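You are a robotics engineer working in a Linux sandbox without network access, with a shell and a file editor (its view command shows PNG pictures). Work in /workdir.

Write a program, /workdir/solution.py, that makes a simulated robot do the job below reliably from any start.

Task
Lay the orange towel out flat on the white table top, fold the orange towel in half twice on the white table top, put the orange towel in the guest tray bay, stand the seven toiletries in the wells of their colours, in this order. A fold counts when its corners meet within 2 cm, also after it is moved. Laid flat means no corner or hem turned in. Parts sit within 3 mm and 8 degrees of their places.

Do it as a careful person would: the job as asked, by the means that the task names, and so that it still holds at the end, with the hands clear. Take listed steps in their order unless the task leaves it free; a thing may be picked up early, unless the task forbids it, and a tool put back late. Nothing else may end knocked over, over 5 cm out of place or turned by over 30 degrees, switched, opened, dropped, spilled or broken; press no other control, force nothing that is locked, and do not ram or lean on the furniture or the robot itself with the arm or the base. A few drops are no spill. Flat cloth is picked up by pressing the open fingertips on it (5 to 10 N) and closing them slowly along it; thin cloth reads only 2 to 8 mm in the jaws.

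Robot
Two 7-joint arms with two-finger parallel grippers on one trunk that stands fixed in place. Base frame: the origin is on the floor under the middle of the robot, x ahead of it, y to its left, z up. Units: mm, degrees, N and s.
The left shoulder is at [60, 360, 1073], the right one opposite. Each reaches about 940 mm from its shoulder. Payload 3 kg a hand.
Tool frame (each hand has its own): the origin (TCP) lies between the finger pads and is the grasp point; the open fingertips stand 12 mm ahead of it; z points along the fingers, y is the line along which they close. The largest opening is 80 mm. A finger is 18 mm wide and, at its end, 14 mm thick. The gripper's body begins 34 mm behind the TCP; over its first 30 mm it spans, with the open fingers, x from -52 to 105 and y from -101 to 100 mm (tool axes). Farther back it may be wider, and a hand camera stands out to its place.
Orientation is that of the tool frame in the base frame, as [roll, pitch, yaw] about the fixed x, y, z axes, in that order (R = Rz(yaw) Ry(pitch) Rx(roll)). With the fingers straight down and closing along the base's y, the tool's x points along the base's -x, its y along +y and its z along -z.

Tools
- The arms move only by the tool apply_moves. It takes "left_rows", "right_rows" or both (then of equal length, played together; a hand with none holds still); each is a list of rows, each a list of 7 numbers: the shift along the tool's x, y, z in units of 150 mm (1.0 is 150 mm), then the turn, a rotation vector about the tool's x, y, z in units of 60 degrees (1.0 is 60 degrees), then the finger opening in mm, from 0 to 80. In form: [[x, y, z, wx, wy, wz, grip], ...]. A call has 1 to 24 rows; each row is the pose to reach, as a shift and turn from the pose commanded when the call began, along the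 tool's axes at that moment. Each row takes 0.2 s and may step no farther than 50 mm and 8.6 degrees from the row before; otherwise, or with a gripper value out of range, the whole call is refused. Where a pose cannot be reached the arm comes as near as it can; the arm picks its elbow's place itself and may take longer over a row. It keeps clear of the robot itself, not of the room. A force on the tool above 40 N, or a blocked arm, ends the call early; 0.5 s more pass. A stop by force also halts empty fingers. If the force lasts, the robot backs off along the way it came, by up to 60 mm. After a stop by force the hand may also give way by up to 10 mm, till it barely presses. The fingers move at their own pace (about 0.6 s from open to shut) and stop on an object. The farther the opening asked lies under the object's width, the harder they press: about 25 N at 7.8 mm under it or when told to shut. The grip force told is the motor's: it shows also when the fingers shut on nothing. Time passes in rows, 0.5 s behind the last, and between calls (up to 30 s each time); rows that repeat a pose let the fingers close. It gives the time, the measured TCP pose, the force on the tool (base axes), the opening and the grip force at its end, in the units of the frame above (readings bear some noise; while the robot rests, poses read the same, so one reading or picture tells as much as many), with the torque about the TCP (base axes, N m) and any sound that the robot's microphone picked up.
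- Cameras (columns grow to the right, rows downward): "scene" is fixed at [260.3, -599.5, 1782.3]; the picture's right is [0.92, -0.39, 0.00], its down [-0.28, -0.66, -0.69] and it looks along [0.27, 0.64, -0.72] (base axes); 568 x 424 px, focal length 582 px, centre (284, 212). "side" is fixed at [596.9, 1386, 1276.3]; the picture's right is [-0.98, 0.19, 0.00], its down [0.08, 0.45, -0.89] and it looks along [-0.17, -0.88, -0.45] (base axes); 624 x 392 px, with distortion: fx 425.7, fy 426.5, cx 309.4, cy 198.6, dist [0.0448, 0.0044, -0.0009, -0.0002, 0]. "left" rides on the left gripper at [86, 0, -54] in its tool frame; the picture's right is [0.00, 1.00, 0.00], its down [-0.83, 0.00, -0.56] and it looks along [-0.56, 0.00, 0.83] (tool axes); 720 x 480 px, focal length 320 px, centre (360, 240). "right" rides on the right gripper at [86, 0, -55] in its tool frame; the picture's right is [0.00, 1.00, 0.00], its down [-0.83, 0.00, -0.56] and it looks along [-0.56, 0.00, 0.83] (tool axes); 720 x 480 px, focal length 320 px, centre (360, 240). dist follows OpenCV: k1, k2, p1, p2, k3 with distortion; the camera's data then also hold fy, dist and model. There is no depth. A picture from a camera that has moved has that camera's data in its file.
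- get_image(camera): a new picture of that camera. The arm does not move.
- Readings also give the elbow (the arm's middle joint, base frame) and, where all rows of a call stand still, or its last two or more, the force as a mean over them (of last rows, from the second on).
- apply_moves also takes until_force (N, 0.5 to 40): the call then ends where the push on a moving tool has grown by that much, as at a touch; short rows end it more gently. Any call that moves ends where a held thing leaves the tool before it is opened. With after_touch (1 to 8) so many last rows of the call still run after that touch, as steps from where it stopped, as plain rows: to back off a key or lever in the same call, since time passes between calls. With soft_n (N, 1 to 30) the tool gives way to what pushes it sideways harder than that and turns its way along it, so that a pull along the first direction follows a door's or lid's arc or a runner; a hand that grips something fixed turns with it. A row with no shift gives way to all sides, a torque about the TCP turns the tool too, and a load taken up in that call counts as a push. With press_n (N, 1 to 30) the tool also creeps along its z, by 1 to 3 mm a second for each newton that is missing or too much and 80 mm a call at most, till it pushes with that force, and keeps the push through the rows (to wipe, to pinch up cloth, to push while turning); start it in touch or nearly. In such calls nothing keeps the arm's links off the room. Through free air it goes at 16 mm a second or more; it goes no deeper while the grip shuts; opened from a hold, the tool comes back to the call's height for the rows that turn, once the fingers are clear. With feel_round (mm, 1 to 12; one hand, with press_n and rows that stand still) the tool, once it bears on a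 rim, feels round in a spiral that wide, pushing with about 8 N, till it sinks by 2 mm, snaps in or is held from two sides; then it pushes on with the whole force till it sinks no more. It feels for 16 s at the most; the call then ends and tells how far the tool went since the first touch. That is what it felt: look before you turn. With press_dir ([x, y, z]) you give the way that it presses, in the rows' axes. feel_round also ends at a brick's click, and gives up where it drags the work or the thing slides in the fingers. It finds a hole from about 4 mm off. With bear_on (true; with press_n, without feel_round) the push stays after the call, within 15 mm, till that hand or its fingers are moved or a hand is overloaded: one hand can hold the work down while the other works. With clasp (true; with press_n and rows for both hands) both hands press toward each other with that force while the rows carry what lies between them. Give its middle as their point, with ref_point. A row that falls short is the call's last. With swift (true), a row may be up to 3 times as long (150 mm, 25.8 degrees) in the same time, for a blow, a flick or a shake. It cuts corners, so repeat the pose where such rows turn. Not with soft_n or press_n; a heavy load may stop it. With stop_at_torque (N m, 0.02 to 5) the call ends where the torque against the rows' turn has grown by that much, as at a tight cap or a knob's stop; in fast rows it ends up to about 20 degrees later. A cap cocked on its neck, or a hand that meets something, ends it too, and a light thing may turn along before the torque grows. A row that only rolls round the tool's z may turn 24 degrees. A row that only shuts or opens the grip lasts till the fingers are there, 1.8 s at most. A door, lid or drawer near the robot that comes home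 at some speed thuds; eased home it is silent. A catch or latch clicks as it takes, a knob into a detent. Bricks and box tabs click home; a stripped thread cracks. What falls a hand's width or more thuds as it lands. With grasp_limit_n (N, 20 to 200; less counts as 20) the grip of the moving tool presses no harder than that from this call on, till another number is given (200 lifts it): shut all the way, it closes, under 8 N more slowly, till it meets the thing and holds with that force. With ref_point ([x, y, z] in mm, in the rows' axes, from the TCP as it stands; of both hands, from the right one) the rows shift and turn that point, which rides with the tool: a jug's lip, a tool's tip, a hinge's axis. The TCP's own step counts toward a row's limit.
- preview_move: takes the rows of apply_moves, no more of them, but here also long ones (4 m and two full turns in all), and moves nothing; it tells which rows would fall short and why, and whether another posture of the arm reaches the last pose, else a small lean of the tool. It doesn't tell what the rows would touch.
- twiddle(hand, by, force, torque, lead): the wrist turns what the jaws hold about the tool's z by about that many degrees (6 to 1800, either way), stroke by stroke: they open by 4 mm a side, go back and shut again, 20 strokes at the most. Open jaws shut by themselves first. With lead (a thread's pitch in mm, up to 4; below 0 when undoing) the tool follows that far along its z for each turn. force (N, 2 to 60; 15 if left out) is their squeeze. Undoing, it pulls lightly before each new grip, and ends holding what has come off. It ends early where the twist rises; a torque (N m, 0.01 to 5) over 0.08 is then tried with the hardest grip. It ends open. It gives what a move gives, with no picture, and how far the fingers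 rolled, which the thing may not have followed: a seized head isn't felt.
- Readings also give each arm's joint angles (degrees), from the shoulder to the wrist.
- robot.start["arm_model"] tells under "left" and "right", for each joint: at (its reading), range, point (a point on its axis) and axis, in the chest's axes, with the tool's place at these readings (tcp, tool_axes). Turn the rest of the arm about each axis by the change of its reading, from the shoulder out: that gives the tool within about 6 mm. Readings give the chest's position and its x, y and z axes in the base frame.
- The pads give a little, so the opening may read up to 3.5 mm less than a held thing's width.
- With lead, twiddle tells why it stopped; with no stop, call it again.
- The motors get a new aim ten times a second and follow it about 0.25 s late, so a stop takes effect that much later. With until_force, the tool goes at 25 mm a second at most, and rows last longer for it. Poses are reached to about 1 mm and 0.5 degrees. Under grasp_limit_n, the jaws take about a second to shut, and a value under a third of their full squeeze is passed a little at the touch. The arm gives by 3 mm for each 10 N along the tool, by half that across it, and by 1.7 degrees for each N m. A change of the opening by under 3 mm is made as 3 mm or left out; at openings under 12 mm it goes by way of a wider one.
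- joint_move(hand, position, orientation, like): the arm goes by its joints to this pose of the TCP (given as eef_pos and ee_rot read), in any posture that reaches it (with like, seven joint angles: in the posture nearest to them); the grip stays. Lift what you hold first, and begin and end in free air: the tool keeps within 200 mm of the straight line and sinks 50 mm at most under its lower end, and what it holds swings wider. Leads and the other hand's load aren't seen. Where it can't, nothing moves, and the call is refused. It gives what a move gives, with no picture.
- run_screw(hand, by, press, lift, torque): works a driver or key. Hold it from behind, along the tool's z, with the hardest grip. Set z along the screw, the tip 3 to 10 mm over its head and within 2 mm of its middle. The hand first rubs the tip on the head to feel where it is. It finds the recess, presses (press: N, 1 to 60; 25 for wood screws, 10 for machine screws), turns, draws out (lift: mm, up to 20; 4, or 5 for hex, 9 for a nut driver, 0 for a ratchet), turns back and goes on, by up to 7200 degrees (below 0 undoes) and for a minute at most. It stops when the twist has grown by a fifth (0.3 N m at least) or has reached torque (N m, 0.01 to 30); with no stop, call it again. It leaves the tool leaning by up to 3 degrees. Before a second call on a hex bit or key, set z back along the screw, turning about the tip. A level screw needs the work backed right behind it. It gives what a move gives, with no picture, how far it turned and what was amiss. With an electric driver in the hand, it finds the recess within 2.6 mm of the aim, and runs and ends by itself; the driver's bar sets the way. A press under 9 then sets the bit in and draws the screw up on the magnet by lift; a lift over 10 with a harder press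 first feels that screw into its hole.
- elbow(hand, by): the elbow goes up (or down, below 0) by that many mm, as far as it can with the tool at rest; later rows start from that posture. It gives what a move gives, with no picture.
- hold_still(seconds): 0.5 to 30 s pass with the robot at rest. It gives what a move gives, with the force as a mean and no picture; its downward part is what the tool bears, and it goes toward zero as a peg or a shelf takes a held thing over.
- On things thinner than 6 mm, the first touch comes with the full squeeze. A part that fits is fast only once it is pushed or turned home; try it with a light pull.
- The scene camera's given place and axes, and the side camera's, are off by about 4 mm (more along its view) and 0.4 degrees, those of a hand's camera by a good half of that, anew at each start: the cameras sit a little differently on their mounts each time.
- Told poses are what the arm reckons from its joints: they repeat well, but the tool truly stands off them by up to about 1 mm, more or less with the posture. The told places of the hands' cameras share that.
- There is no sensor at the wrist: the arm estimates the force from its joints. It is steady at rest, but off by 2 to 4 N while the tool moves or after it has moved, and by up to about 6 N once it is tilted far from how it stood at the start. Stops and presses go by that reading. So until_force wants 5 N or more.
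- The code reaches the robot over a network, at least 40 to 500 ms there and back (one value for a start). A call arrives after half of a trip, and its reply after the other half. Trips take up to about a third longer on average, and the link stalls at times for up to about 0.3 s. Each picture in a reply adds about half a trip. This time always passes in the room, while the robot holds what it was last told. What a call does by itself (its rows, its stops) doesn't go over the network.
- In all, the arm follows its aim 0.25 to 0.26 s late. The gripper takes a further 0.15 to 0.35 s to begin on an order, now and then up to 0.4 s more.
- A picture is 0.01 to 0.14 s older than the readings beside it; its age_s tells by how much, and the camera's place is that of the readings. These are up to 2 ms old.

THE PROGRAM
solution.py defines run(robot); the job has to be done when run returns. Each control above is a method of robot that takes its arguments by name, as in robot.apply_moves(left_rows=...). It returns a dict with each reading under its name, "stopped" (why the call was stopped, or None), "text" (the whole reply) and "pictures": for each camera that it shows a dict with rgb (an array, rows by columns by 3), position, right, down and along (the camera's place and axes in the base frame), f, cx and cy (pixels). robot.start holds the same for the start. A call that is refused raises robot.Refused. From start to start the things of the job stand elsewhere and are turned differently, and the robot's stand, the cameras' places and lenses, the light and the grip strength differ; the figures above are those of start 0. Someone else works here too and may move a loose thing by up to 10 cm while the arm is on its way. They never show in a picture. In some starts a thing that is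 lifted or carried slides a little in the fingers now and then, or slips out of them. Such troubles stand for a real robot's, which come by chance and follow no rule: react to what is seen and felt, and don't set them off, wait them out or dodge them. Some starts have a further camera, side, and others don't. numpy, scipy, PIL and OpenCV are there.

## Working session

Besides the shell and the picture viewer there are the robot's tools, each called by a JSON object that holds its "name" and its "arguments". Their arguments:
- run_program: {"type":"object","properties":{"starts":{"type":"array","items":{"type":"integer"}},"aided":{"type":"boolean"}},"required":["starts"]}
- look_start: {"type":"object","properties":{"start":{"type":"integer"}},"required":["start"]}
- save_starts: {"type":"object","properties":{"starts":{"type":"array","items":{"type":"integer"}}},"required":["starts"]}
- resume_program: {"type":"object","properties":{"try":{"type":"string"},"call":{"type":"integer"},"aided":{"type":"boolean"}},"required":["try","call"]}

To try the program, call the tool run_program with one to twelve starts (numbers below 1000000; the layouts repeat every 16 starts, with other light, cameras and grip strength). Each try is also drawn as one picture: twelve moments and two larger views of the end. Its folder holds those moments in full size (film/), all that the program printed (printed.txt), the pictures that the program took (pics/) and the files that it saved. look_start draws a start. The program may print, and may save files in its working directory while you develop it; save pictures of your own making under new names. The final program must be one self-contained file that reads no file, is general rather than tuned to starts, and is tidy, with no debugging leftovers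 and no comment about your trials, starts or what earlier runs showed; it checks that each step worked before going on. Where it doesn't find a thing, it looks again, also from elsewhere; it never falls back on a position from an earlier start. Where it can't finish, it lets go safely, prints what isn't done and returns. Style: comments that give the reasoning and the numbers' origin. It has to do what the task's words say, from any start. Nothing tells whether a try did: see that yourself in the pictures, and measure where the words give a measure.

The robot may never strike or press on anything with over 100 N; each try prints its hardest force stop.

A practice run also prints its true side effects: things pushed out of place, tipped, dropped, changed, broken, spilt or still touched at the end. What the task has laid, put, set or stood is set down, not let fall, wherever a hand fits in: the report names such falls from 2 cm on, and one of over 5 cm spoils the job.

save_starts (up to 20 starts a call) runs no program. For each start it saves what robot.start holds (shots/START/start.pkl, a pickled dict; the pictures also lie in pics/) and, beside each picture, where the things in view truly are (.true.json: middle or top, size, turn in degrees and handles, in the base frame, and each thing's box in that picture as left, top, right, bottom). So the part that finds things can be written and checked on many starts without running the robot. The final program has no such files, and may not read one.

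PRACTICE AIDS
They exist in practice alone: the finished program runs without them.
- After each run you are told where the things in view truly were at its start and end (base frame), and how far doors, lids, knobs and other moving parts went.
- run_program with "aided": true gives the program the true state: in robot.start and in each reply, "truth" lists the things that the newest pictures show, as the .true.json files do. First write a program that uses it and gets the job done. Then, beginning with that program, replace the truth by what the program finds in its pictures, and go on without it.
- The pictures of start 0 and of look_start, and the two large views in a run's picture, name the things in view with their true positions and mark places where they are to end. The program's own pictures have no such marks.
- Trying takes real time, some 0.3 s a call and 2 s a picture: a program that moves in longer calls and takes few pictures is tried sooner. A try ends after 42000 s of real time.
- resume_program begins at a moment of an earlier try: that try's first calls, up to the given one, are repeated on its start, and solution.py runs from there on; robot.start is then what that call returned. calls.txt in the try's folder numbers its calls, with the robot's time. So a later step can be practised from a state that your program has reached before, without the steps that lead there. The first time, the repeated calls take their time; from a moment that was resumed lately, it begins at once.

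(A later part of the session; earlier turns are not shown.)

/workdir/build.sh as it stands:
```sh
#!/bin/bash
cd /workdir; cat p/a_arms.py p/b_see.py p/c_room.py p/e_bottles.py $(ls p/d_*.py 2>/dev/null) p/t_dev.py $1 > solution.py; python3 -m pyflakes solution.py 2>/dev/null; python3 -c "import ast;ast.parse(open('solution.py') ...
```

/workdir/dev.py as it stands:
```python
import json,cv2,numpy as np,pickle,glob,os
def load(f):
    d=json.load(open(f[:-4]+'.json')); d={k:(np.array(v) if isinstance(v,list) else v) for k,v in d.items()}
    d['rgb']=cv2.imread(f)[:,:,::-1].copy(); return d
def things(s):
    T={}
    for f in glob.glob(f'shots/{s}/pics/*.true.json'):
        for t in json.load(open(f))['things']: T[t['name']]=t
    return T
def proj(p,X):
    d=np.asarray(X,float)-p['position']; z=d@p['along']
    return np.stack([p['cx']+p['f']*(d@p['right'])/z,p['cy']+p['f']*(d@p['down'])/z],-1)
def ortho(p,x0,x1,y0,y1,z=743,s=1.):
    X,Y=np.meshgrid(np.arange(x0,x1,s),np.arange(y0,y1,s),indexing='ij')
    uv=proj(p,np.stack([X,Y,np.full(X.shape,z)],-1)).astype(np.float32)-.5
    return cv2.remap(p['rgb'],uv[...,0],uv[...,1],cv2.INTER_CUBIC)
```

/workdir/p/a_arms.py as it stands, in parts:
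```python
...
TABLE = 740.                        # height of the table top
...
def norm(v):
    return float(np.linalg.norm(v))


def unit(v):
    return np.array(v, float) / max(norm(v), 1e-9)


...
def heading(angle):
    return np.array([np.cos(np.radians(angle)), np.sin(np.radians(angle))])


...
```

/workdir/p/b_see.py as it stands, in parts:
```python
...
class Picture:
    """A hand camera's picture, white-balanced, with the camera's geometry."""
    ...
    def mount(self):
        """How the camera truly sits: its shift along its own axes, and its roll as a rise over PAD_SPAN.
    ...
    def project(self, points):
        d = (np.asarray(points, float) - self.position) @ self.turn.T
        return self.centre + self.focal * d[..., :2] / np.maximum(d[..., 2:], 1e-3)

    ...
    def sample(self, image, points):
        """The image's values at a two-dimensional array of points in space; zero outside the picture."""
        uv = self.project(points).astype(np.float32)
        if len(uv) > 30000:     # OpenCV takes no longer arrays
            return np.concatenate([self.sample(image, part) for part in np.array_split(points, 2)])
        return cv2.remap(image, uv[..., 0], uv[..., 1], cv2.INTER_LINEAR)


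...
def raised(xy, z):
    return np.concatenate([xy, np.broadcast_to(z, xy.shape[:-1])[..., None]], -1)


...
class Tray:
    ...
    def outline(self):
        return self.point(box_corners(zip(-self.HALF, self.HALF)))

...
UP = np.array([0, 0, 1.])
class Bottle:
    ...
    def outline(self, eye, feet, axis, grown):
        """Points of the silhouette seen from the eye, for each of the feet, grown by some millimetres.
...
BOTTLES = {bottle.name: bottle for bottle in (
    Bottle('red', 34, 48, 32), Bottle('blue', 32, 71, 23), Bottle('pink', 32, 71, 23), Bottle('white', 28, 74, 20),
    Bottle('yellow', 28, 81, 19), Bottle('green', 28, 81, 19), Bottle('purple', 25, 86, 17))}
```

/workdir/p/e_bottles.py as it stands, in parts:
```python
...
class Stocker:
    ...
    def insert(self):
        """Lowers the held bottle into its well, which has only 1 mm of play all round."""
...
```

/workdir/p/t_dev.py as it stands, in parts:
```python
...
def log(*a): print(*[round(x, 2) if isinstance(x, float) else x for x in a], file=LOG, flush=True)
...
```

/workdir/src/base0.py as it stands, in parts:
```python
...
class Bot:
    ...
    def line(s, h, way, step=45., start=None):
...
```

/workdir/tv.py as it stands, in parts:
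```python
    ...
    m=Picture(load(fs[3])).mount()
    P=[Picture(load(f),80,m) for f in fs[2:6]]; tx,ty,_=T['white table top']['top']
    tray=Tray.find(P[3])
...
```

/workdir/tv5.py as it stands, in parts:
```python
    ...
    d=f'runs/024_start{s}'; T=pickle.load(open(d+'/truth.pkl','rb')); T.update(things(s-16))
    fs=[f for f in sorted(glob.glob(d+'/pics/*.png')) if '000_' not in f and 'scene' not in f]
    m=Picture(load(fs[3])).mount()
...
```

```bash
cd /workdir && cat > ds.py <<'EOF'
"""Pairs each picture of a run with the log's state at that moment."""
import re,glob,json,os,numpy as np
from dev import *
def arr(s): return np.array([float(x) for x in s.replace(',',' ').split()])
def events(run):
    s=int(run.split('start')[1]); pics=[f for f in sorted(glob.glob(run+'/pics/*.png')) if not os.path.basename(f).startswith('000')]
    T={k.split()[0]:dict(c=np.array(v['centre']),tilt=0) for k,v in things(s%16).items() if 'centre' in v and 'table' not in k and 'towel' not in k and 'bay' not in k}
    lines=open(run+'/log.txt').read().split('\n'); st={}; k=0; out=[]; choice=None; seated=set()
    for i,l in enumerate(lines):
        if l.startswith('choice ('): choice=eval(l[7:])
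        m=re.match(r'\s+TRUTH (\w+) .*\[(.*)\] (\S+)',l)
        if m and m.group(1) in T or m and m.group(1)=='bamboo': T=dict(T); T[m.group(1)]=dict(c=arr(m.group(2)),tilt=m.group(3))
        for m in re.finditer(r'([LR]) \[([^\]]*)\] \[([^\]]*)\] F \[[^\]]*\] gap (\S+)',l): st=dict(st); st[m.group(1)]=(arr(m.group(2)),arr(m.group(3)),float(m.group(4)))
        m=re.match(r"\[(\d+)\] get_i.*'(\w+)'\}",l)
        if m:
            h=m.group(2); nxt=[x for x in lines[i+1:i+4] if 'TRUTH' not in x]
            out.append(dict(run=run,call=int(m.group(1)),f=pics[k],hand=h,tcp=st[h[0].upper()][0],rot=st[h[0].upper()][1],gap=st[h[0].upper()][2],T=T,choice=choice,next=nxt[0],prev=[x for x in lines[i-4:i] if 'TRUTH' not in x][-1] if i>4 else '')); assert h in pics[k]; k+=1
    return out
EOF
python3 - <<'EOF'
import sys; sys.path.insert(0,'/workdir')
from ds import *
np.set_printoptions(precision=1,suppress=True,linewidth=200)
H=dict(red=48,blue=71,pink=71,white=74,yellow=81,green=81,purple=86); order=['red','white','purple','pink','blue','yellow','green']
print(list(things(3).keys()))
for run in sorted(glob.glob('runs/026_*')):
    last=None
    for e in events(run):
        m=re.match(r'\s+foot \[(.*?)\] (\S+) well \[(.*?)\] \[.*?\] (\S+)',e['next'])
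        if not m or e['tcp'][2]>860 or 'short' in e['prev']: continue
        n=e['choice'][0]; t=e['T'][n]; s=int(run[-2:])%16
        tray=e['T'].get('bamboo',{}).get('c')
        if tray is None: tray=np.array(things(s)['white table top']['top'][:2]+[0])+[-125,-290,0]
        well=tray[:2]+[(order.index(n)-3)*44.86,-118.6]
        foot=e['tcp'][:2]+arr(m.group(1)); w=arr(m.group(3)); yaw=(e['rot'][2]+180+180)%360-180
        c,si=np.cos(np.radians(yaw)),np.sin(np.radians(yaw)); R=np.array([[c,si],[-si,c]])
        print(run[-2:],e['call'],n[:3],e['choice'][2],'yaw',round(yaw),'tilt',t['tilt'],'slide',round(e['tcp'][2]-(t['c'][2]-1.3-H[n]/2),0),'c-tcp',R@(t['c'][:2]-e['tcp'][:2]),'foot',R@(foot-t['c'][:2]),m.group(2),'well',R@(w-well),m.group(4))
EOF
```

```text
['orange towel', 'white table top', 'guest tray bay', 'green shampoo miniature', 'yellow conditioner miniature', 'blue shower gel miniature', 'pink body lotion miniature', 'purple bath foam miniature', 'white hand wash miniature', 'red face cream pot', 'bamboo guest tray', 'hand towel']
32 25 yel 0 yaw 0 tilt 0 slide 60.0 c-tcp [-2.4  0.9] foot [-2.1 -0.1] 0.77 well [-0.  0.] 0.86
32 50 red 0 yaw 0 tilt 0 slide 44.0 c-tcp [-1.4 -0.3] foot [ 3.9 -0.3] 0.9 well [-3.   0.8] 0.84
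32 90 pin 0 yaw 0 tilt 0 slide 57.0 c-tcp [-3.1  0. ] foot [-2.4  0. ] 0.75 well [-2.3  1.2] 0.8
32 103 whi 12 yaw -40 tilt 0 slide 59.0 c-tcp [-3.4  0. ] foot [0.9 1.1] 0.66 well [-1.2  0.4] 0.77
32 221 pur 22 yaw 0 tilt 0 slide 64.0 c-tcp [-2.4 -0.1] foot [-1.1 -0.8] 0.9 well [-1.4  0.4] 0.77
32 247 gre 0 yaw -40 tilt 0 slide 59.0 c-tcp [-0.6 -0. ] foot [-2.1 -0.1] 0.79 well [-0.6  0.7] 0.86
32 301 blu 22 yaw -40 tilt 0 slide 58.0 c-tcp [-3.8  0.1] foot [-7.5  0.6] 0.67 well [-1.4  0.3] 0.75
33 19 blu 0 yaw 0 tilt 0 slide 58.0 c-tcp [-5.4 -0.4] foot [-2.2 -0.3] 0.61 well [-0.6  0.2] 0.84
33 31 red 0 yaw 0 tilt 0 slide 44.0 c-tcp [-1.9  0. ] foot [-3.5 -0.2] 0.77 well [-1.6  0.3] 0.84
33 43 pur 0 yaw 0 tilt 0 slide 65.0 c-tcp [0.5 0.1] foot [-1.4 -0.8] 0.87 well [-0.7  0.2] 0.83
33 55 gre 0 yaw 0 tilt 0 slide 60.0 c-tcp [-2.1  0.2] foot [-1.7 -0.2] 0.76 well [-0.1  0.4] 0.89
33 68 pin 12 yaw 140 tilt 1 slide 57.0 c-tcp [-1.8  0. ] foot [-1.4  1.3] 0.69 well [-1.3 -0.5] 0.61
34 19 pin 0 yaw 0 tilt 1 slide 58.0 c-tcp [-2.  -0.2] foot [-1.   0.4] 0.84 well [-0.8  1.6] 0.84
34 31 blu 0 yaw -40 tilt 0 slide 57.0 c-tcp [-5.2  0.2] foot [-4.2  2.1] 0.76 well [-1.3  1.8] 0.85
34 85 whi 0 yaw 0 tilt 0 slide 61.0 c-tcp [1.3 0.6] foot [-0.1 -1.4] 0.88 well [0.8 0.2] 0.91
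35 19 pin 0 yaw 0 tilt 0 slide 58.0 c-tcp [-0.9  0.2] foot [-2.9 -0.9] 0.8 well [-1.7  0.1] 0.82
35 31 pur 0 yaw 0 tilt 0 slide 65.0 c-tcp [-1.   0.8] foot [-1.6 -1.5] 0.83 well [-1.8  0. ] 0.83
35 43 gre 0 yaw 0 tilt 0 slide 59.0 c-tcp [-1.1 -0.4] foot [-1.7 -0.1] 0.79 well [-1.5  0. ] 0.91
35 55 red 0 yaw 0 tilt 0 slide 46.0 c-tcp [-0.8 -0.1] foot [ 0.7 -3.6] 0.55 well [-2.  0.] 0.85
35 71 blu 0 yaw -40 tilt 1 slide 57.0 c-tcp [-2.4 -0.4] foot [-4. -0.] 0.76 well [-1.4 -0.1] 0.82
35 98 yel 12 yaw -40 tilt 0 slide 60.0 c-tcp [-2.5  0.3] foot [-6.   0.1] 0.75 well [-2.  0.] 0.88
35 160 yel 0 yaw -40 tilt 0 slide 60.0 c-tcp [-3.4 -0.3] foot [-4.5  0.2] 0.79 well [-1.4  0.3] 0.86
36 19 blu 0 yaw 0 tilt 0 slide 58.0 c-tcp [-1.5  0.9] foot [-3.9  0.3] 0.73 well [-2.5  0.7] 0.84
36 31 pin 0 yaw 0 tilt 0 slide 57.0 c-tcp [1.1 1.1] foot [-2.8  0.2] 0.81 well [-2.5  0.9] 0.83
36 113 yel 0 yaw -40 tilt 0 slide 60.0 c-tcp [-0.3  1.1] foot [-6.3  0.2] 0.8 well [-2.7  0.4] 0.88
36 129 pur 0 yaw 0 tilt 0 slide 62.0 c-tcp [-0.3  1. ] foot [-1.  -0.5] 0.88 well [-2.6  0.9] 0.84
36 145 gre 0 yaw -40 tilt 0 slide 60.0 c-tcp [-2.2  1. ] foot [-5.7  0.3] 0.75 well [-2.2  0.5] 0.89
36 170 red 12 yaw 140 tilt 0 slide 43.0 c-tcp [ 1.4 -0.6] foot [ 7.6 -1.3] 0.67 well [-0.9  0.3] 0.79
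36 233 red -15 yaw 0 tilt 0 slide 44.0 c-tcp [1.9 0.5] foot [2.5 0. ] 0.75 well [-2.3  0.9] 0.87
36 250 red -15 yaw 0 tilt 0 slide 44.0 c-tcp [0.9 0.4] foot [ 2.7 -0.1] 0.74 well [-2.7  0.9] 0.86
37 19 pin 0 yaw 0 tilt 0 slide 58.0 c-tcp [-1.   0.2] foot [-2.3 -1.2] 0.82 well [-1.5 -0.1] 0.83
37 31 blu 0 yaw -40 tilt 0 slide 59.0 c-tcp [-3.5  0.2] foot [-6.3  0.3] 0.69 well [-1. -0.] 0.83
37 79 gre 12 yaw -20 tilt 0 slide 61.0 c-tcp [-1.3 -0.5] foot [-3.7 -0.6] 0.87 well [-1.2 -0.2] 0.91
37 116 whi 0 yaw 0 tilt 0 slide 58.0 c-tcp [0.2 0.1] foot [0.8 1.1] 0.87 well [0.2 1.3] 0.89
37 130 pur 12 yaw 140 tilt 1 slide 66.0 c-tcp [-0.8 -0.1] foot [-5.5  0.9] 0.74 well [-1.4 -0.3] 0.45
38 19 yel 0 yaw 0 tilt 1 slide 60.0 c-tcp [-5.5  0.1] foot [-1.9  0.9] 0.69 well [-0.1  0.8] 0.88
38 31 pin 0 yaw 0 tilt 1 slide 57.0 c-tcp [-2.7 -0.5] foot [0.2 0.3] 0.79 well [-0.4  0.4] 0.83
38 43 pur 0 yaw 0 tilt 0 slide 64.0 c-tcp [-1.9  0.2] foot [ 0.1 -0.9] 0.83 well [-0.8  0.3] 0.84
38 55 red 0 yaw 0 tilt 0 slide 43.0 c-tcp [-0.9  0. ] foot [-2.5  0.4] 0.77 well [-1.3  0.6] 0.86
38 67 blu 0 yaw -40 tilt 0 slide 58.0 c-tcp [-2.2 -0.3] foot [-4.3  0.9] 0.75 well [-0.9  0.7] 0.82
38 91 whi 12 yaw -40 tilt 1 slide 56.0 c-tcp [-1.5  0.2] foot [-0.4  0.5] 0.81 well [-1.2  0.3] 0.86
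38 113 gre 0 yaw -40 tilt 0 slide 59.0 c-tcp [-1.2 -0.3] foot [-3.5  0.9] 0.74 well [-0.6  0.8] 0.88
39 19 gre 0 yaw 0 tilt 0 slide 60.0 c-tcp [-0.4  0.3] foot [-2.2  0.1] 0.75 well [-1.7  1.2] 0.92
39 31 blu 0 yaw 0 tilt 0 slide 58.0 c-tcp [0.8 0.1] foot [-2.4  0.8] 0.85 well [-1.9  1.3] 0.86
39 51 pur 0 yaw 0 tilt 0 slide 64.0 c-tcp [-0.1  0.6] foot [-1.3  0.8] 0.87 well [-1.9  1.3] 0.85
39 63 red 0 yaw 0 tilt 0 slide 45.0 c-tcp [0.2 0.1] foot [-4.3  1.1] 0.77 well [-2.4  1.2] 0.88
39 87 yel 12 yaw -40 tilt 0 slide 62.0 c-tcp [ 0.1 -0.1] foot [-8.5  1.1] 0.75 well [-2.7  0.6] 0.89
39 139 whi 12 yaw -40 tilt 0 slide 56.0 c-tcp [-0.1  0.2] foot [-1.6 -0. ] 0.8 well [-2.9  0.3] 0.85
39 152 pin 22 yaw 140 tilt 1 slide 58.0 c-tcp [-0.7 -0.4] foot [-0.6 -1.4] 0.71 well [6.9 4.8] 0.36
39 167 pin 0 yaw -40 tilt 0 slide 58.0 c-tcp [ 0.5 -0.3] foot [-2.7  0.6] 0.81 well [-2.6  0.7] 0.78
40 19 pur 0 yaw 0 tilt 0 slide 66.0 c-tcp [-6.6  0.5] foot [-1.3 -0.5] 0.78 well [-0.2  0. ] 0.84
40 31 gre 0 yaw 0 tilt 0 slide 59.0 c-tcp [-8.3  0.8] foot [-1.7 -1. ] 0.62 well [0.5 0. ] 0.92
40 43 blu 0 yaw 0 tilt 0 slide 57.0 c-tcp [-5.6  0.1] foot [-2.  -0.5] 0.67 well [ 0.2 -0.2] 0.85
40 71 yel 12 yaw -40 tilt 0 slide 60.0 c-tcp [-2.  -0.3] foot [-3.7  1.3] 0.78 well [-0.1  0.8] 0.9
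40 87 pin 0 yaw -40 tilt 0 slide 56.0 c-tcp [-1.2  0.4] foot [ 1.7 -0.4] 0.81 well [-0.3  0.4] 0.81
40 100 red 22 yaw 140 tilt 1 slide 44.0 c-tcp [-0.4 -0.2] foot [-3.8 -4.8] 0.51 well [-2.5  0.4] 0.85
40 163 red -15 yaw 0 tilt 0 slide 45.0 c-tcp [-1.2  0.1] foot [-1.7 -9.4] 0.4 well [-0.6  0.1] 0.89
40 188 red -15 yaw 0 tilt 1 slide 48.0 c-tcp [-0.6  0.7] foot [ 5.4 -1.5] 0.43 well [-0.8 -0.1] 0.91
40 205 red -15 yaw 0 tilt 0 slide 44.0 c-tcp [-1.8  0.2] foot [-2. -8.] 0.43 well [ 0.1 -0.3] 0.9
40 253 whi 12 yaw 40 tilt 0 slide 59.0 c-tcp [-0.   0.3] foot [-5.7 -1.1] 0.82 well [-1.1  0.3] 0.49
41 19 pur 0 yaw 0 tilt 0 slide 64.0 c-tcp [-0.9  0. ] foot [-0.6 -0.4] 0.88 well [-0.9  0.1] 0.84
41 31 yel 0 yaw 0 tilt 0 slide 60.0 c-tcp [-1.8  0. ] foot [-3.1  0.8] 0.74 well [-0.7  0.3] 0.88
41 75 gre 0 yaw -40 tilt 0 slide 60.0 c-tcp [-4.7  0.5] foot [-2.8  0.4] 0.73 well [-0.6  1.2] 0.9
41 146 whi 0 yaw 0 tilt 0 slide 57.0 c-tcp [-0.3  0.1] foot [-0.6 -0.1] 0.87 well [-1.   0.3] 0.9
41 179 pin -15 yaw -30 tilt 0 slide 57.0 c-tcp [-1.2 -0.1] foot [-0.5  0.1] 0.75 well [-0.5  0.6] 0.74
42 19 gre 0 yaw 0 tilt 0 slide 60.0 c-tcp [-1.7  0. ] foot [-1.   0.4] 0.79 well [-0.1  1. ] 0.92
42 31 whi 0 yaw 0 tilt 0 slide 60.0 c-tcp [-3.4  0.1] foot [-2.  -0.1] 0.88 well [-0.7  0.8] 0.9
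42 47 pin 12 yaw -30 tilt 0 slide 56.0 c-tcp [-2.8  0.5] foot [0.4 0.1] 0.89 well [-1.1  1.2] 0.84
42 59 red 12 yaw 0 tilt 0 slide 44.0 c-tcp [-2.1 -0.3] foot [-5.9  1.5] 0.61 well [-1.1  0.8] 0.86
42 121 red 12 yaw 0 tilt 0 slide 44.0 c-tcp [ 0.3 -0.3] foot [-3.4  1. ] 0.61 well [-1.3  0.5] 0.86
42 183 red 12 yaw 0 tilt 0 slide 44.0 c-tcp [0.  0.4] foot [-4.5  0.9] 0.64 well [-0.9  0.9] 0.84
42 279 pur 12 yaw 40 tilt 0 slide 65.0 c-tcp [-2.2  0.2] foot [-3.2 -0.7] 0.9 well [-0.7 -0.1] 0.82
42 348 yel 22 yaw -30 tilt 0 slide 57.0 c-tcp [-4.6 -0.2] foot [-2.5  1.6] 0.78 well [-1.   1.5] 0.88
42 410 blu 22 yaw 40 tilt 0 slide 58.0 c-tcp [-1.3  0.7] foot [-1.3  1.4] 0.74 well [-0.2 -1.1] 0.4
42 445 blu 0 yaw -40 tilt 0 slide 58.0 c-tcp [-6.  -0.1] foot [-3.8  1.8] 0.73 well [-0.6  1.6] 0.81
43 19 yel 0 yaw 0 tilt 0 slide 60.0 c-tcp [-1.3 -0.3] foot [-2.2  1. ] 0.73 well [-0.6  0.1] 0.87
43 43 pur 0 yaw 0 tilt 0 slide 64.0 c-tcp [-0.7 -0.1] foot [-0.6 -0.5] 0.85 well [-0.8  0. ] 0.84
43 55 gre 0 yaw -40 tilt 0 slide 60.0 c-tcp [-1.7  0.4] foot [-2.5 -0.3] 0.79 well [-0.6  0.4] 0.87
43 79 red -15 yaw 0 tilt 0 slide 43.0 c-tcp [-0.3 -0.3] foot [-0.7  0.5] 0.68 well [-1.1  0. ] 0.86
43 99 whi 12 yaw 40 tilt 0 slide 54.0 c-tcp [ 0.  -0.3] foot [ 1.5 -1. ] 0.76 well [-1.2  0.1] 0.62
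43 116 whi 12 yaw 40 tilt 1 slide 58.0 c-tcp [-1.5  0.1] foot [-3.1 -0.6] 0.8 well [-1.8 -0.1] 0.55
43 130 blu 22 yaw -30 tilt 1 slide 58.0 c-tcp [-4.3  0.2] foot [-4.9 -0.4] 0.84 well [-1.2 -0.1] 0.79
43 192 blu 0 yaw 0 tilt 1 slide 58.0 c-tcp [-5.2 -0.4] foot [-1.9 -0.8] 0.61 well [-1.  -0.2] 0.82
```

```bash
cd /workdir && cat > tv7.py <<'EOF'
import sys,pickle
from ds import *
exec(open('p/a_arms.py').read()+open('p/b_see.py').read())
np.set_printoptions(precision=1,suppress=True,linewidth=200)
order=['red','white','purple','pink','blue','yellow','green']
D=[]; M={}
for run in sorted(glob.glob('runs/026_*')):
    s=int(run[-2:])%16; tc=np.array(things(s)['white table top']['top'][:2])
    for e in events(run):
        if (run,e['hand']) not in M: M[run,e['hand']]=Picture(load(e['f'])).mount()
        e['mount']=M[run,e['hand']]; e['tc']=tc
        tray=e['T'].get('bamboo',{}).get('c'); e['tray']=tc+[-125,-290] if tray is None else tray[:2]
        e['kind']='scan'
        if 'foot' in e['next']: e['kind']='rim' if 'short' in e['prev'] else 'high' if e['tcp'][2]>860 else 'low'
        elif abs(e['tcp'][2]-860)<4: e['kind']='hover'
        D.append(e)
pickle.dump(D,open('v/d026.pkl','wb'))
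for k,v in M.items(): print(k,v)
EOF
python3 tv7.py; cat > tv8.py <<'EOF'
import sys,pickle
from ds import *
exec(open('p/a_arms.py').read()+open('p/b_see.py').read())
D=pickle.load(open('v/d026.pkl','rb')); ims=[]
for a in sys.argv[1:]:
    s,c=a.split(':'); e=[e for e in D if e['run'].endswith(s) and e['call']==int(c)][0]
    p=Picture(load(e['f']),e['gap'],e['mount']); n=e['choice'][0]; b=BOTTLES[n]; c=e['T'][n]['c']
    foot=c-[0,0,b.height/2+1.3]; o=p.project(b.outline(p.position,foot[None],UP,0)[0]); u=p.project(foot)
    im=np.clip(p.rgb**.8*200,0,255).astype(np.uint8)[:,:,::-1]; x0,y0=int(u[0]-85),int(u[1]-75)
    im=cv2.resize(im[max(y0,0):y0+130,x0:x0+170],None,fx=3,fy=3,interpolation=cv2.INTER_CUBIC)
    for q in o: cv2.circle(im,tuple(((q-[x0,max(y0,0)]+.5)*3).astype(int)),2,(255,255,0),-1)
    cv2.putText(im,a,(3,14),0,0.5,(0,255,255),1); ims.append(cv2.resize(im,(510,390)))
cv2.imwrite('v/m.jpg',np.vstack([np.hstack(ims[i:i+3]) for i in range(0,len(ims),3)]))
EOF
python3 tv8.py 32:50 32:301 35:98 37:31 36:170 40:163 39:87 42:59 41:31
```

```text
('runs/026_start32', 'left') [ 1.5 -2.9  6.1 -0. ]
('runs/026_start32', 'right') [-0.5 -0.8  0.8  0.1]
('runs/026_start33', 'left') [ 1.3 -0.7 -7.5  0.2]
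('runs/026_start33', 'right') [-1.   2.1 -4.7 -0.1]
('runs/026_start34', 'left') [-1.7  0.4 -5.4  0. ]
('runs/026_start34', 'right') [-1.3 -1.9 -3.2 -0. ]
('runs/026_start35', 'left') [-0.6 -0.5  0.7 -0.1]
('runs/026_start35', 'right') [-1.7  1.3 -2.5  0.1]
('runs/026_start36', 'left') [-0.7 -2.2  2.9  0. ]
('runs/026_start36', 'right') [ 2.3  2.7  0.2 -0.2]
('runs/026_start37', 'left') [ 1.4 -0.5 -1.1 -0.3]
('runs/026_start37', 'right') [-1.8 -0.8 -1.2  0.1]
('runs/026_start38', 'left') [-0.2 -3.5  4.7 -0. ]
('runs/026_start38', 'right') [-1.6  2.4 -1.4 -0. ]
('runs/026_start39', 'left') [ 0.2 -2.1  3.5  0.1]
('runs/026_start39', 'right') [ 0.5  0.5  4.4 -0.1]
('runs/026_start40', 'left') [-2.  -1.5 -3.4 -0.1]
('runs/026_start40', 'right') [ 0.6  0.4 -1.5 -0.2]
('runs/026_start41', 'left') [-0.8  2.  -2.4 -0.2]
('runs/026_start41', 'right') [ 0.5  0.2  1.2 -0. ]
('runs/026_start42', 'left') [ 0.7 -2.7 -0.1  0.2]
('runs/026_start42', 'right') [ 1.8 -0.9 -1.4  0. ]
('runs/026_start43', 'left') [ 1.4 -0.5 -3.9  0. ]
('runs/026_start43', 'right') [-0.3 -0.5 -0.8 -0.2]
```

View /workdir/v/m.jpg

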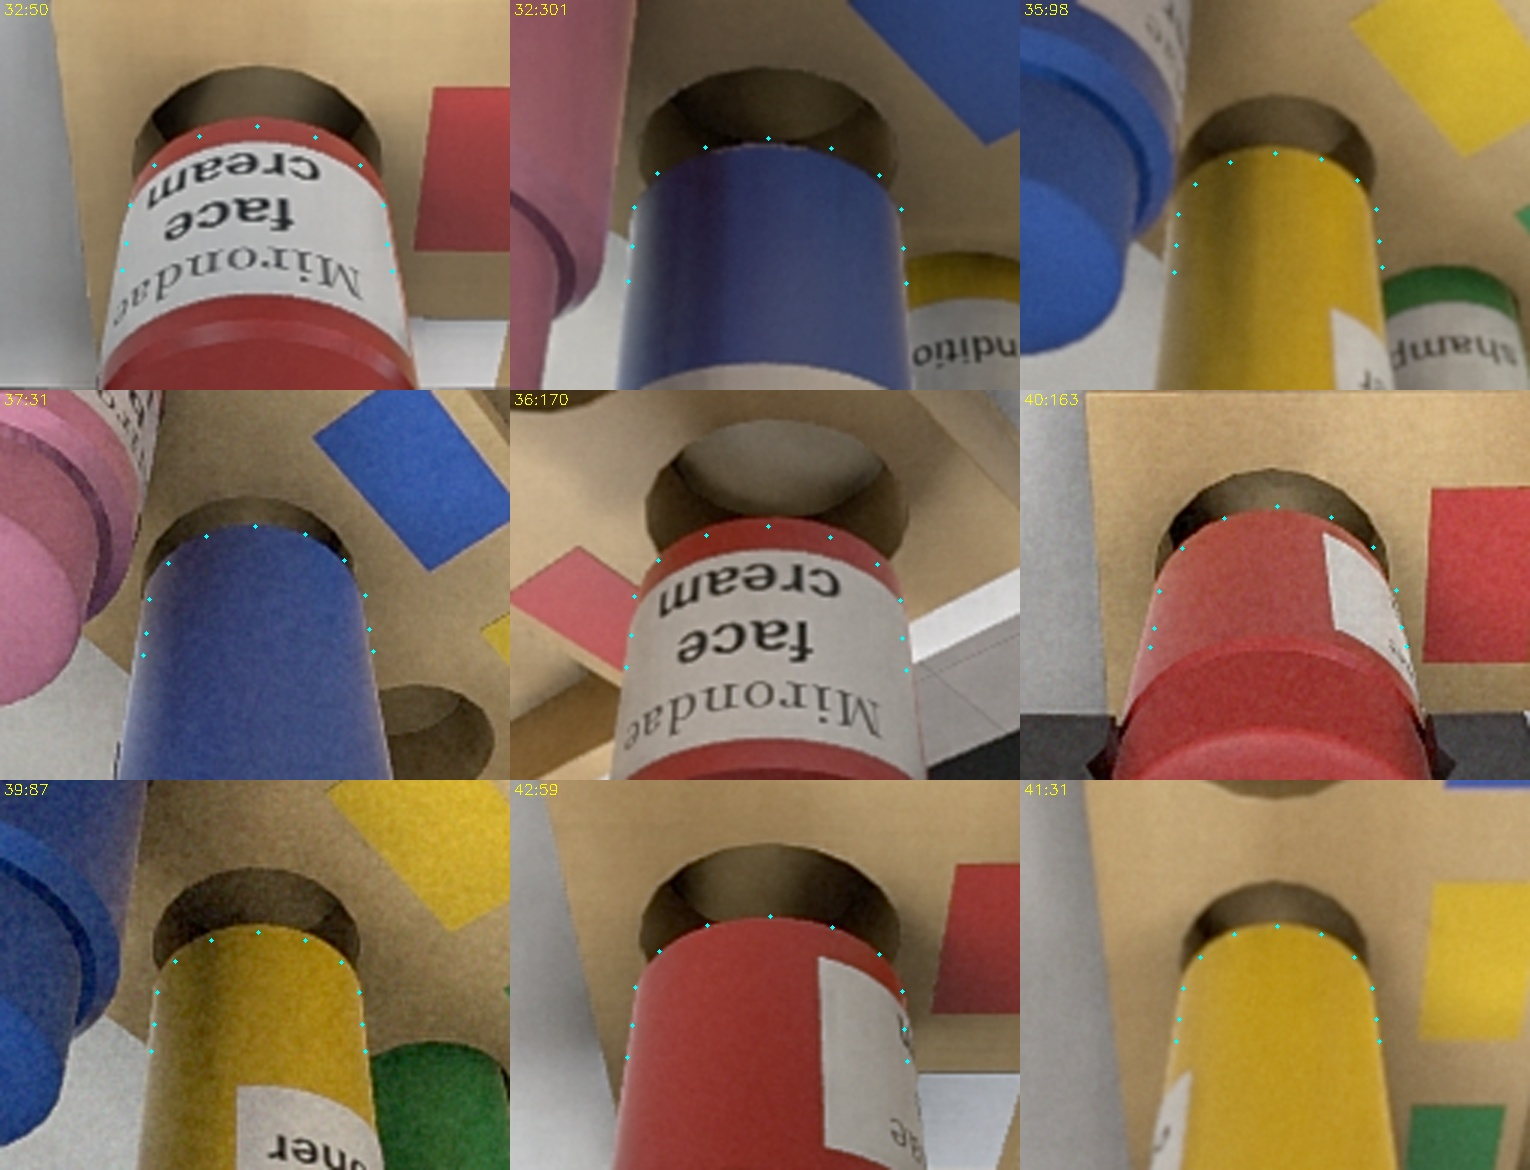

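```bash
cd /workdir && cat > tv9.py <<'EOF'
import sys,pickle
from ds import *
exec(open('p/a_arms.py').read()+open('p/b_see.py').read())
D=pickle.load(open('v/d026.pkl','rb')); ims=[]; seen=set()
for e in D:
    if e['kind']!='hover' or e['choice'][0]!='white' or e['gap']<79: continue
    key=(e['run'],tuple(e['rot'].round(-1)))
    if key in seen: continue
    seen.add(key)
    p=Picture(load(e['f']),e['gap'],e['mount']); n='white'; b=BOTTLES[n]; c=e['T'][n]['c']
    foot=raised(c[:2],TABLE); o=p.project(b.outline(p.position,foot[None],UP,0)[0]); u=p.project(foot+40*UP)
    im=np.clip(p.rgb*170,0,255).astype(np.uint8)[:,:,::-1]; x0,y0=int(u[0]-70),max(int(u[1]-85),0)
    if not 0<x0<560: continue
    im=cv2.resize(im[y0:y0+190,x0:x0+140],None,fx=2,fy=2,interpolation=cv2.INTER_CUBIC)
    for q in o: cv2.circle(im,tuple(((q-[x0,y0]+.5)*2).astype(int)),1,(0,0,255),-1)
    cv2.putText(im,f"{e['run'][-2:]}:{e['call']} {e['choice'][2]} {'MISS' if 'TROUBLE' in e['next'] else ''}",(3,14),0,0.5,(0,255,255),1); ims.append(cv2.resize(im,(260,350)))
ims=ims[:18]; ims+=[ims[0]*0]*(-len(ims)%6)
cv2.imwrite('v/m.jpg',np.vstack([np.hstack(ims[i:i+6]) for i in range(0,len(ims),6)]))
EOF
python3 tv9.py
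```

```text
(no output)
```

View /workdir/v/m.jpg

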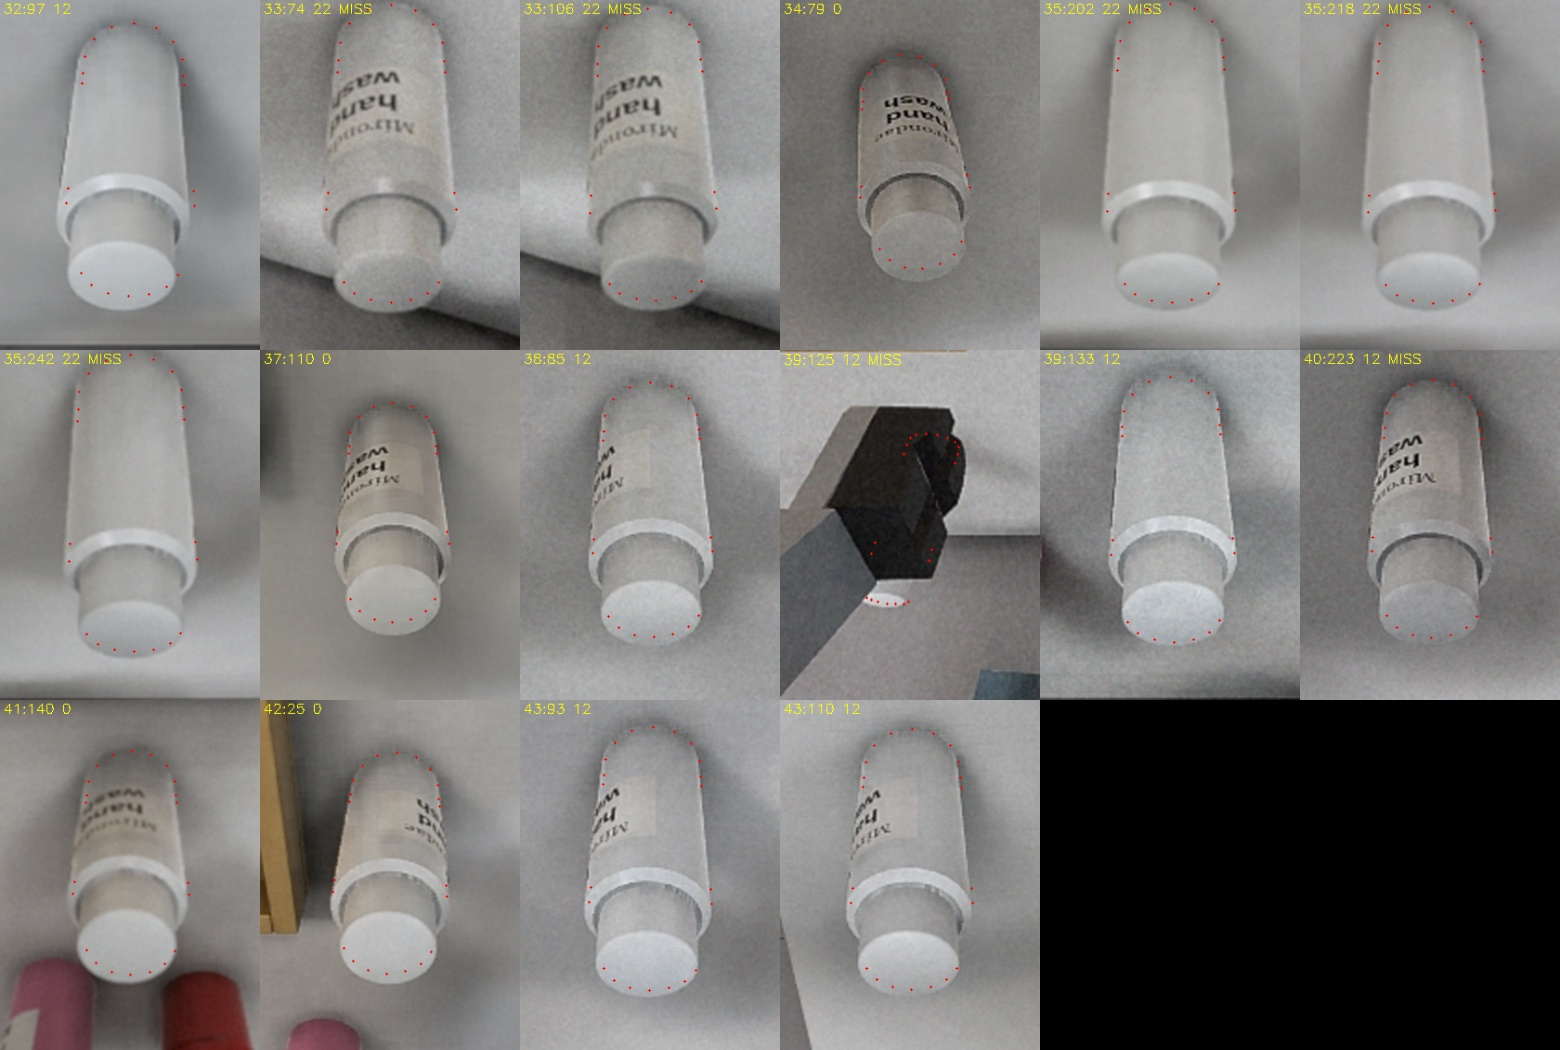

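```bash
cd /workdir && python3 -c "
from dev import *
for k,v in things(3).items():
    if 'mini' in k or 'pot' in k: print(k,{a:b for a,b in v.items() if a not in ('name','box')})
"
cat > tv10.py <<'EOF'
import sys,pickle
from ds import *
exec(open('p/a_arms.py').read()+open('p/b_see.py').read())
D=pickle.load(open('v/d026.pkl','rb')); ims=[]; seen=set()
for e in D:
    if e['kind']!='hover' or e['gap']<79 or e['choice'][2]<12 or 'TROUBLE' in e['next']: continue
    n=e['choice'][0]
    if n in seen: continue
    p=Picture(load(e['f']),e['gap'],e['mount']); b=BOTTLES[n]; c=e['T'][n]['c']
    if norm(c[:2]-e['tcp'][:2])>12: continue
    seen.add(n)
    # rectify on the upright plane through the axis, facing the camera
    near=unit(np.append((p.position-c)[:2],0)); side=np.cross(UP,near)
    S,Z=np.meshgrid(np.arange(-24,24,.2),np.arange(105,-25,-.2)); P=raised(c[:2],TABLE)+S[...,None]*side+Z[...,None]*UP
    im=np.clip(p.sample(p.rgb,P)**.7*200,0,255).astype(np.uint8)[:,:,::-1].copy()
    for z in range(0,101,10): cv2.line(im,(0,int((105-z)*5)),(20,int((105-z)*5)),(0,0,255)); cv2.putText(im,str(z),(0,int((105-z)*5)),0,.35,(0,0,0))
    for z in (b.height,): cv2.line(im,(30,int((105-z)*5)),(210,int((105-z)*5)),(0,255,255))
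    ims.append(im)
cv2.imwrite('v/m.jpg',np.hstack(ims))
EOF
python3 tv10.py
```

```text
green shampoo miniature {'centre': [726.0, -159.0, 782.0], 'size': [28.0, 28.0, 84.0], 'yaw': -86.0, 'tilt': 0, 'foot_top_z': [740.0, 824.0]}
yellow conditioner miniature {'centre': [851.0, -420.0, 782.0], 'size': [28.0, 28.0, 84.0], 'yaw': 165.0, 'tilt': 0, 'foot_top_z': [740.0, 824.0]}
blue shower gel miniature {'centre': [803.0, -509.0, 777.0], 'size': [32.0, 32.0, 74.0], 'yaw': 176.0, 'tilt': 0, 'foot_top_z': [740.0, 814.0]}
pink body lotion miniature {'centre': [779.0, -267.0, 777.0], 'size': [32.0, 32.0, 74.0], 'yaw': 24.0, 'tilt': 0, 'foot_top_z': [740.0, 814.0]}
purple bath foam miniature {'centre': [597.0, -134.0, 785.0], 'size': [25.0, 25.0, 89.0], 'yaw': -25.0, 'tilt': 0, 'foot_top_z': [740.0, 829.0]}
white hand wash miniature {'centre': [806.0, 4.0, 779.0], 'size': [28.0, 28.0, 78.0], 'yaw': 126.0, 'tilt': 0, 'foot_top_z': [740.0, 818.0]}
red face cream pot {'centre': [760.0, -108.0, 765.0], 'size': [34.0, 34.0, 50.0], 'yaw': -13.0, 'tilt': 0, 'foot_top_z': [740.0, 790.0]}
```

View /workdir/v/m.jpg

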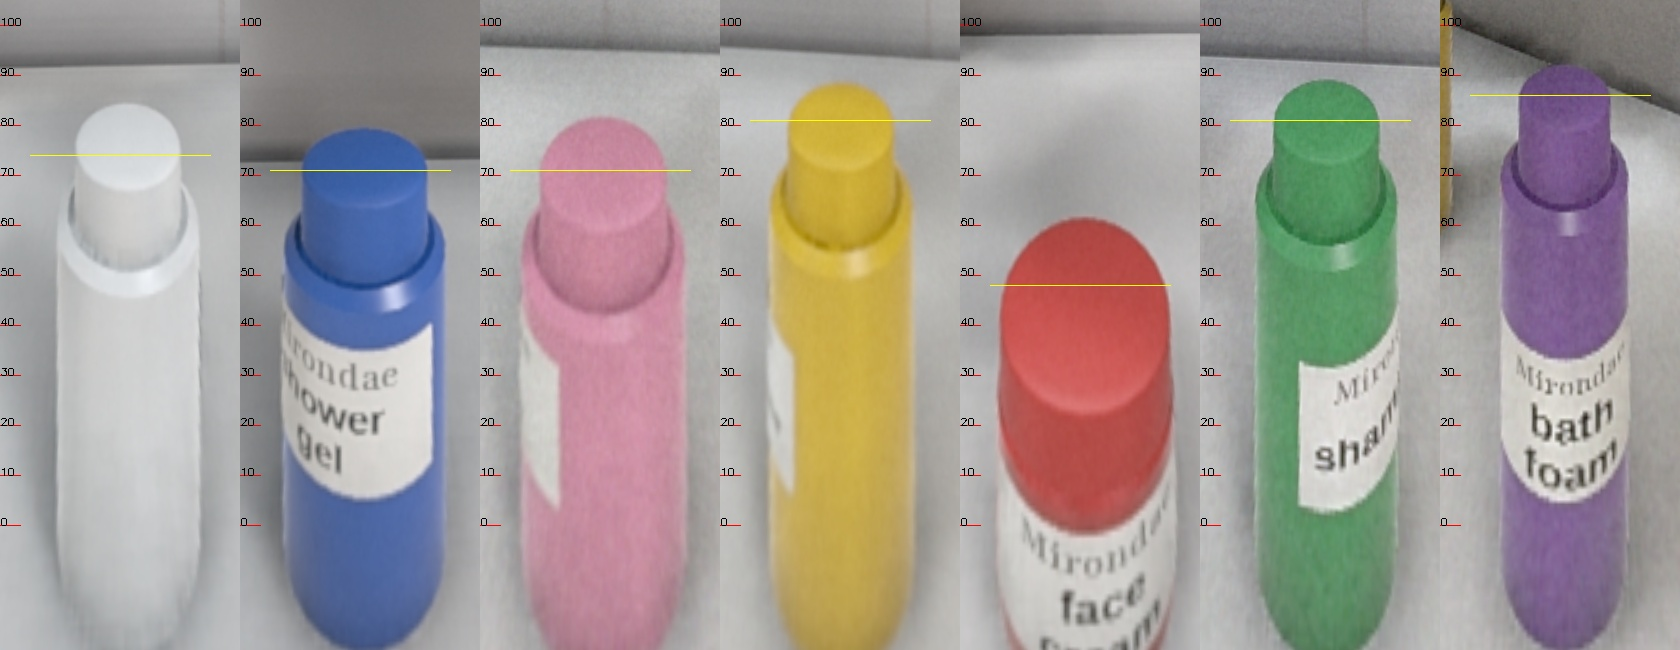

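```bash
cd /workdir && cat > tv11.py <<'EOF'
import sys,pickle
from ds import *
exec(open('p/a_arms.py').read()+open('p/b_see.py').read())
np.set_printoptions(precision=2,suppress=True,linewidth=200)
D=pickle.load(open('v/d026.pkl','rb'))
H=dict(red=50,blue=74,pink=74,white=78,yellow=84,green=84,purple=89)
# per-feature profile search: for each ring, the (radius,height) with the best edge response given true xy
def ringpts(eye,foot,r,h,angs):
    near=unit(np.append((eye-foot)[:2],0)); side=np.cross(UP,near); c,s=heading(angs)
    P=foot+h*UP+r*(c[:,None]*near+s[:,None]*side); T=-s[:,None]*near+c[:,None]*side
    A=np.cross(T,eye-P); A/=np.linalg.norm(A,axis=1,keepdims=True); return P,A
def resp(p,im,P,A,w=.4):
    a=p.sample(im,np.stack([P-w*A,P+w*A])); return np.sqrt(np.linalg.norm(a[0]-a[1],axis=-1)).mean()
for n in H:
    b=BOTTLES[n]; res=[]; prof=0
    for e in D:
        if e['kind']!='hover' or e['gap']<79 or e['choice'][0]!=n: continue
        c=e['T'][n]['c']
        if norm(c[:2]-e['tcp'][:2])>12 or abs(c[2]-740-H[n]/2)>1: continue
        p=Picture(load(e['f']),e['gap'],e['mount']); im=cv2.GaussianBlur(p.rgb,(0,0),.8); foot=raised(c[:2],TABLE)
        full=np.arange(0,360,15.); half=np.linspace(-65,65,11)
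        top=max(((resp(p,im,*ringpts(p.position,foot+[dx,dy,0],r,h,full)),r,h) for r in np.arange(b.cap-1,b.cap+2.1,.25) for h in np.arange(H[n]-4,H[n]+3,.5) for dx in (0,) for dy in (-.7,0,.7)))
        ft=max((resp(p,im,*ringpts(p.position,foot,b.radius,h,half)),h) for h in np.arange(-4,4,.25))
        hs=np.arange(H[n]-26,H[n]-8,.5)
        prof=prof+np.array([[resp(p,im,*ringpts(p.position,foot,r,h,half)) for h in hs] for r in (b.radius,b.cap+.5)])
        res.append([*top,*ft])
        if len(res)>=10: break
    res=np.array(res); print(n,len(res),'top(r,h)',np.median(res[:,1:3],0),res[:,1:3].std(0),'foot h',np.median(res[:,4]),res[:,4].std())
    for k in (0,1):
        pk=[i for i in range(1,len(hs)-1) if prof[k,i]>=prof[k,i-1] and prof[k,i]>=prof[k,i+1]]
        print('    ',('body','cap')[k],[(hs[i]-H[n],round(prof[k,i]/len(res),2)) for i in pk])
EOF
python3 tv11.py 2>&1 | sed 's/np.float[0-9]*//g'
```

```text
red 10 top(r,h) [16.38 46.25] [0.44 1.11] foot h 0.75 2.3366642891095846
     body [((-24.5), (0.35)), ((-20.5), (0.31)), ((-19.5), (0.31))]
     cap [((-25.0), (0.35)), ((-21.0), (0.29))]
blue 10 top(r,h) [12.5 71.5] [0.11 0.9 ] foot h 0.0 1.9646882704388502
     body [((-23.0), (0.32)), ((-17.0), (0.28)), ((-11.0), (0.35)), ((-9.0), (0.31))]
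     cap [((-18.5), (0.31)), ((-10.0), (0.15))]
pink 10 top(r,h) [12.5 70.5] [0.1  0.97] foot h -2.5 2.142428528562855
     body [((-19.5), (0.25)), ((-14.0), (0.32)), ((-12.0), (0.33)), ((-10.5), (0.32))]
     cap [((-18.5), (0.34)), ((-15.0), (0.23))]
white 10 top(r,h) [10.25 76.  ] [0.17 0.37] foot h -0.375 1.584297951775486
     body [((-24.5), (0.16)), ((-22.0), (0.15)), ((-21.0), (0.15)), ((-18.0), (0.24)), ((-14.0), (0.39)), ((-12.0), (0.4))]
     cap [((-21.5), (0.22)), ((-17.5), (0.47)), ((-15.5), (0.45))]
yellow 10 top(r,h) [10.5 80.5] [0.07 0.69] foot h -3.0 1.4011156269202054
     body [((-19.0), (0.33)), ((-13.5), (0.41))]
     cap [((-25.5), (0.2)), ((-20.0), (0.38)), ((-17.5), (0.29)), ((-14.0), (0.2))]
green 10 top(r,h) [10.5 81.5] [0.11 0.86] foot h -0.25 1.9943670675179133
     body [((-25.5), (0.19)), ((-23.5), (0.2)), ((-17.5), (0.27)), ((-12.0), (0.34))]
     cap [((-18.0), (0.32))]
purple 10 top(r,h) [ 9. 86.] [0.11 0.87] foot h -2.125 1.8643028187502158
     body [((-23.0), (0.18)), ((-18.5), (0.25)), ((-13.0), (0.33))]
     cap [((-24.0), (0.18)), ((-18.5), (0.33)), ((-16.0), (0.26))]
```

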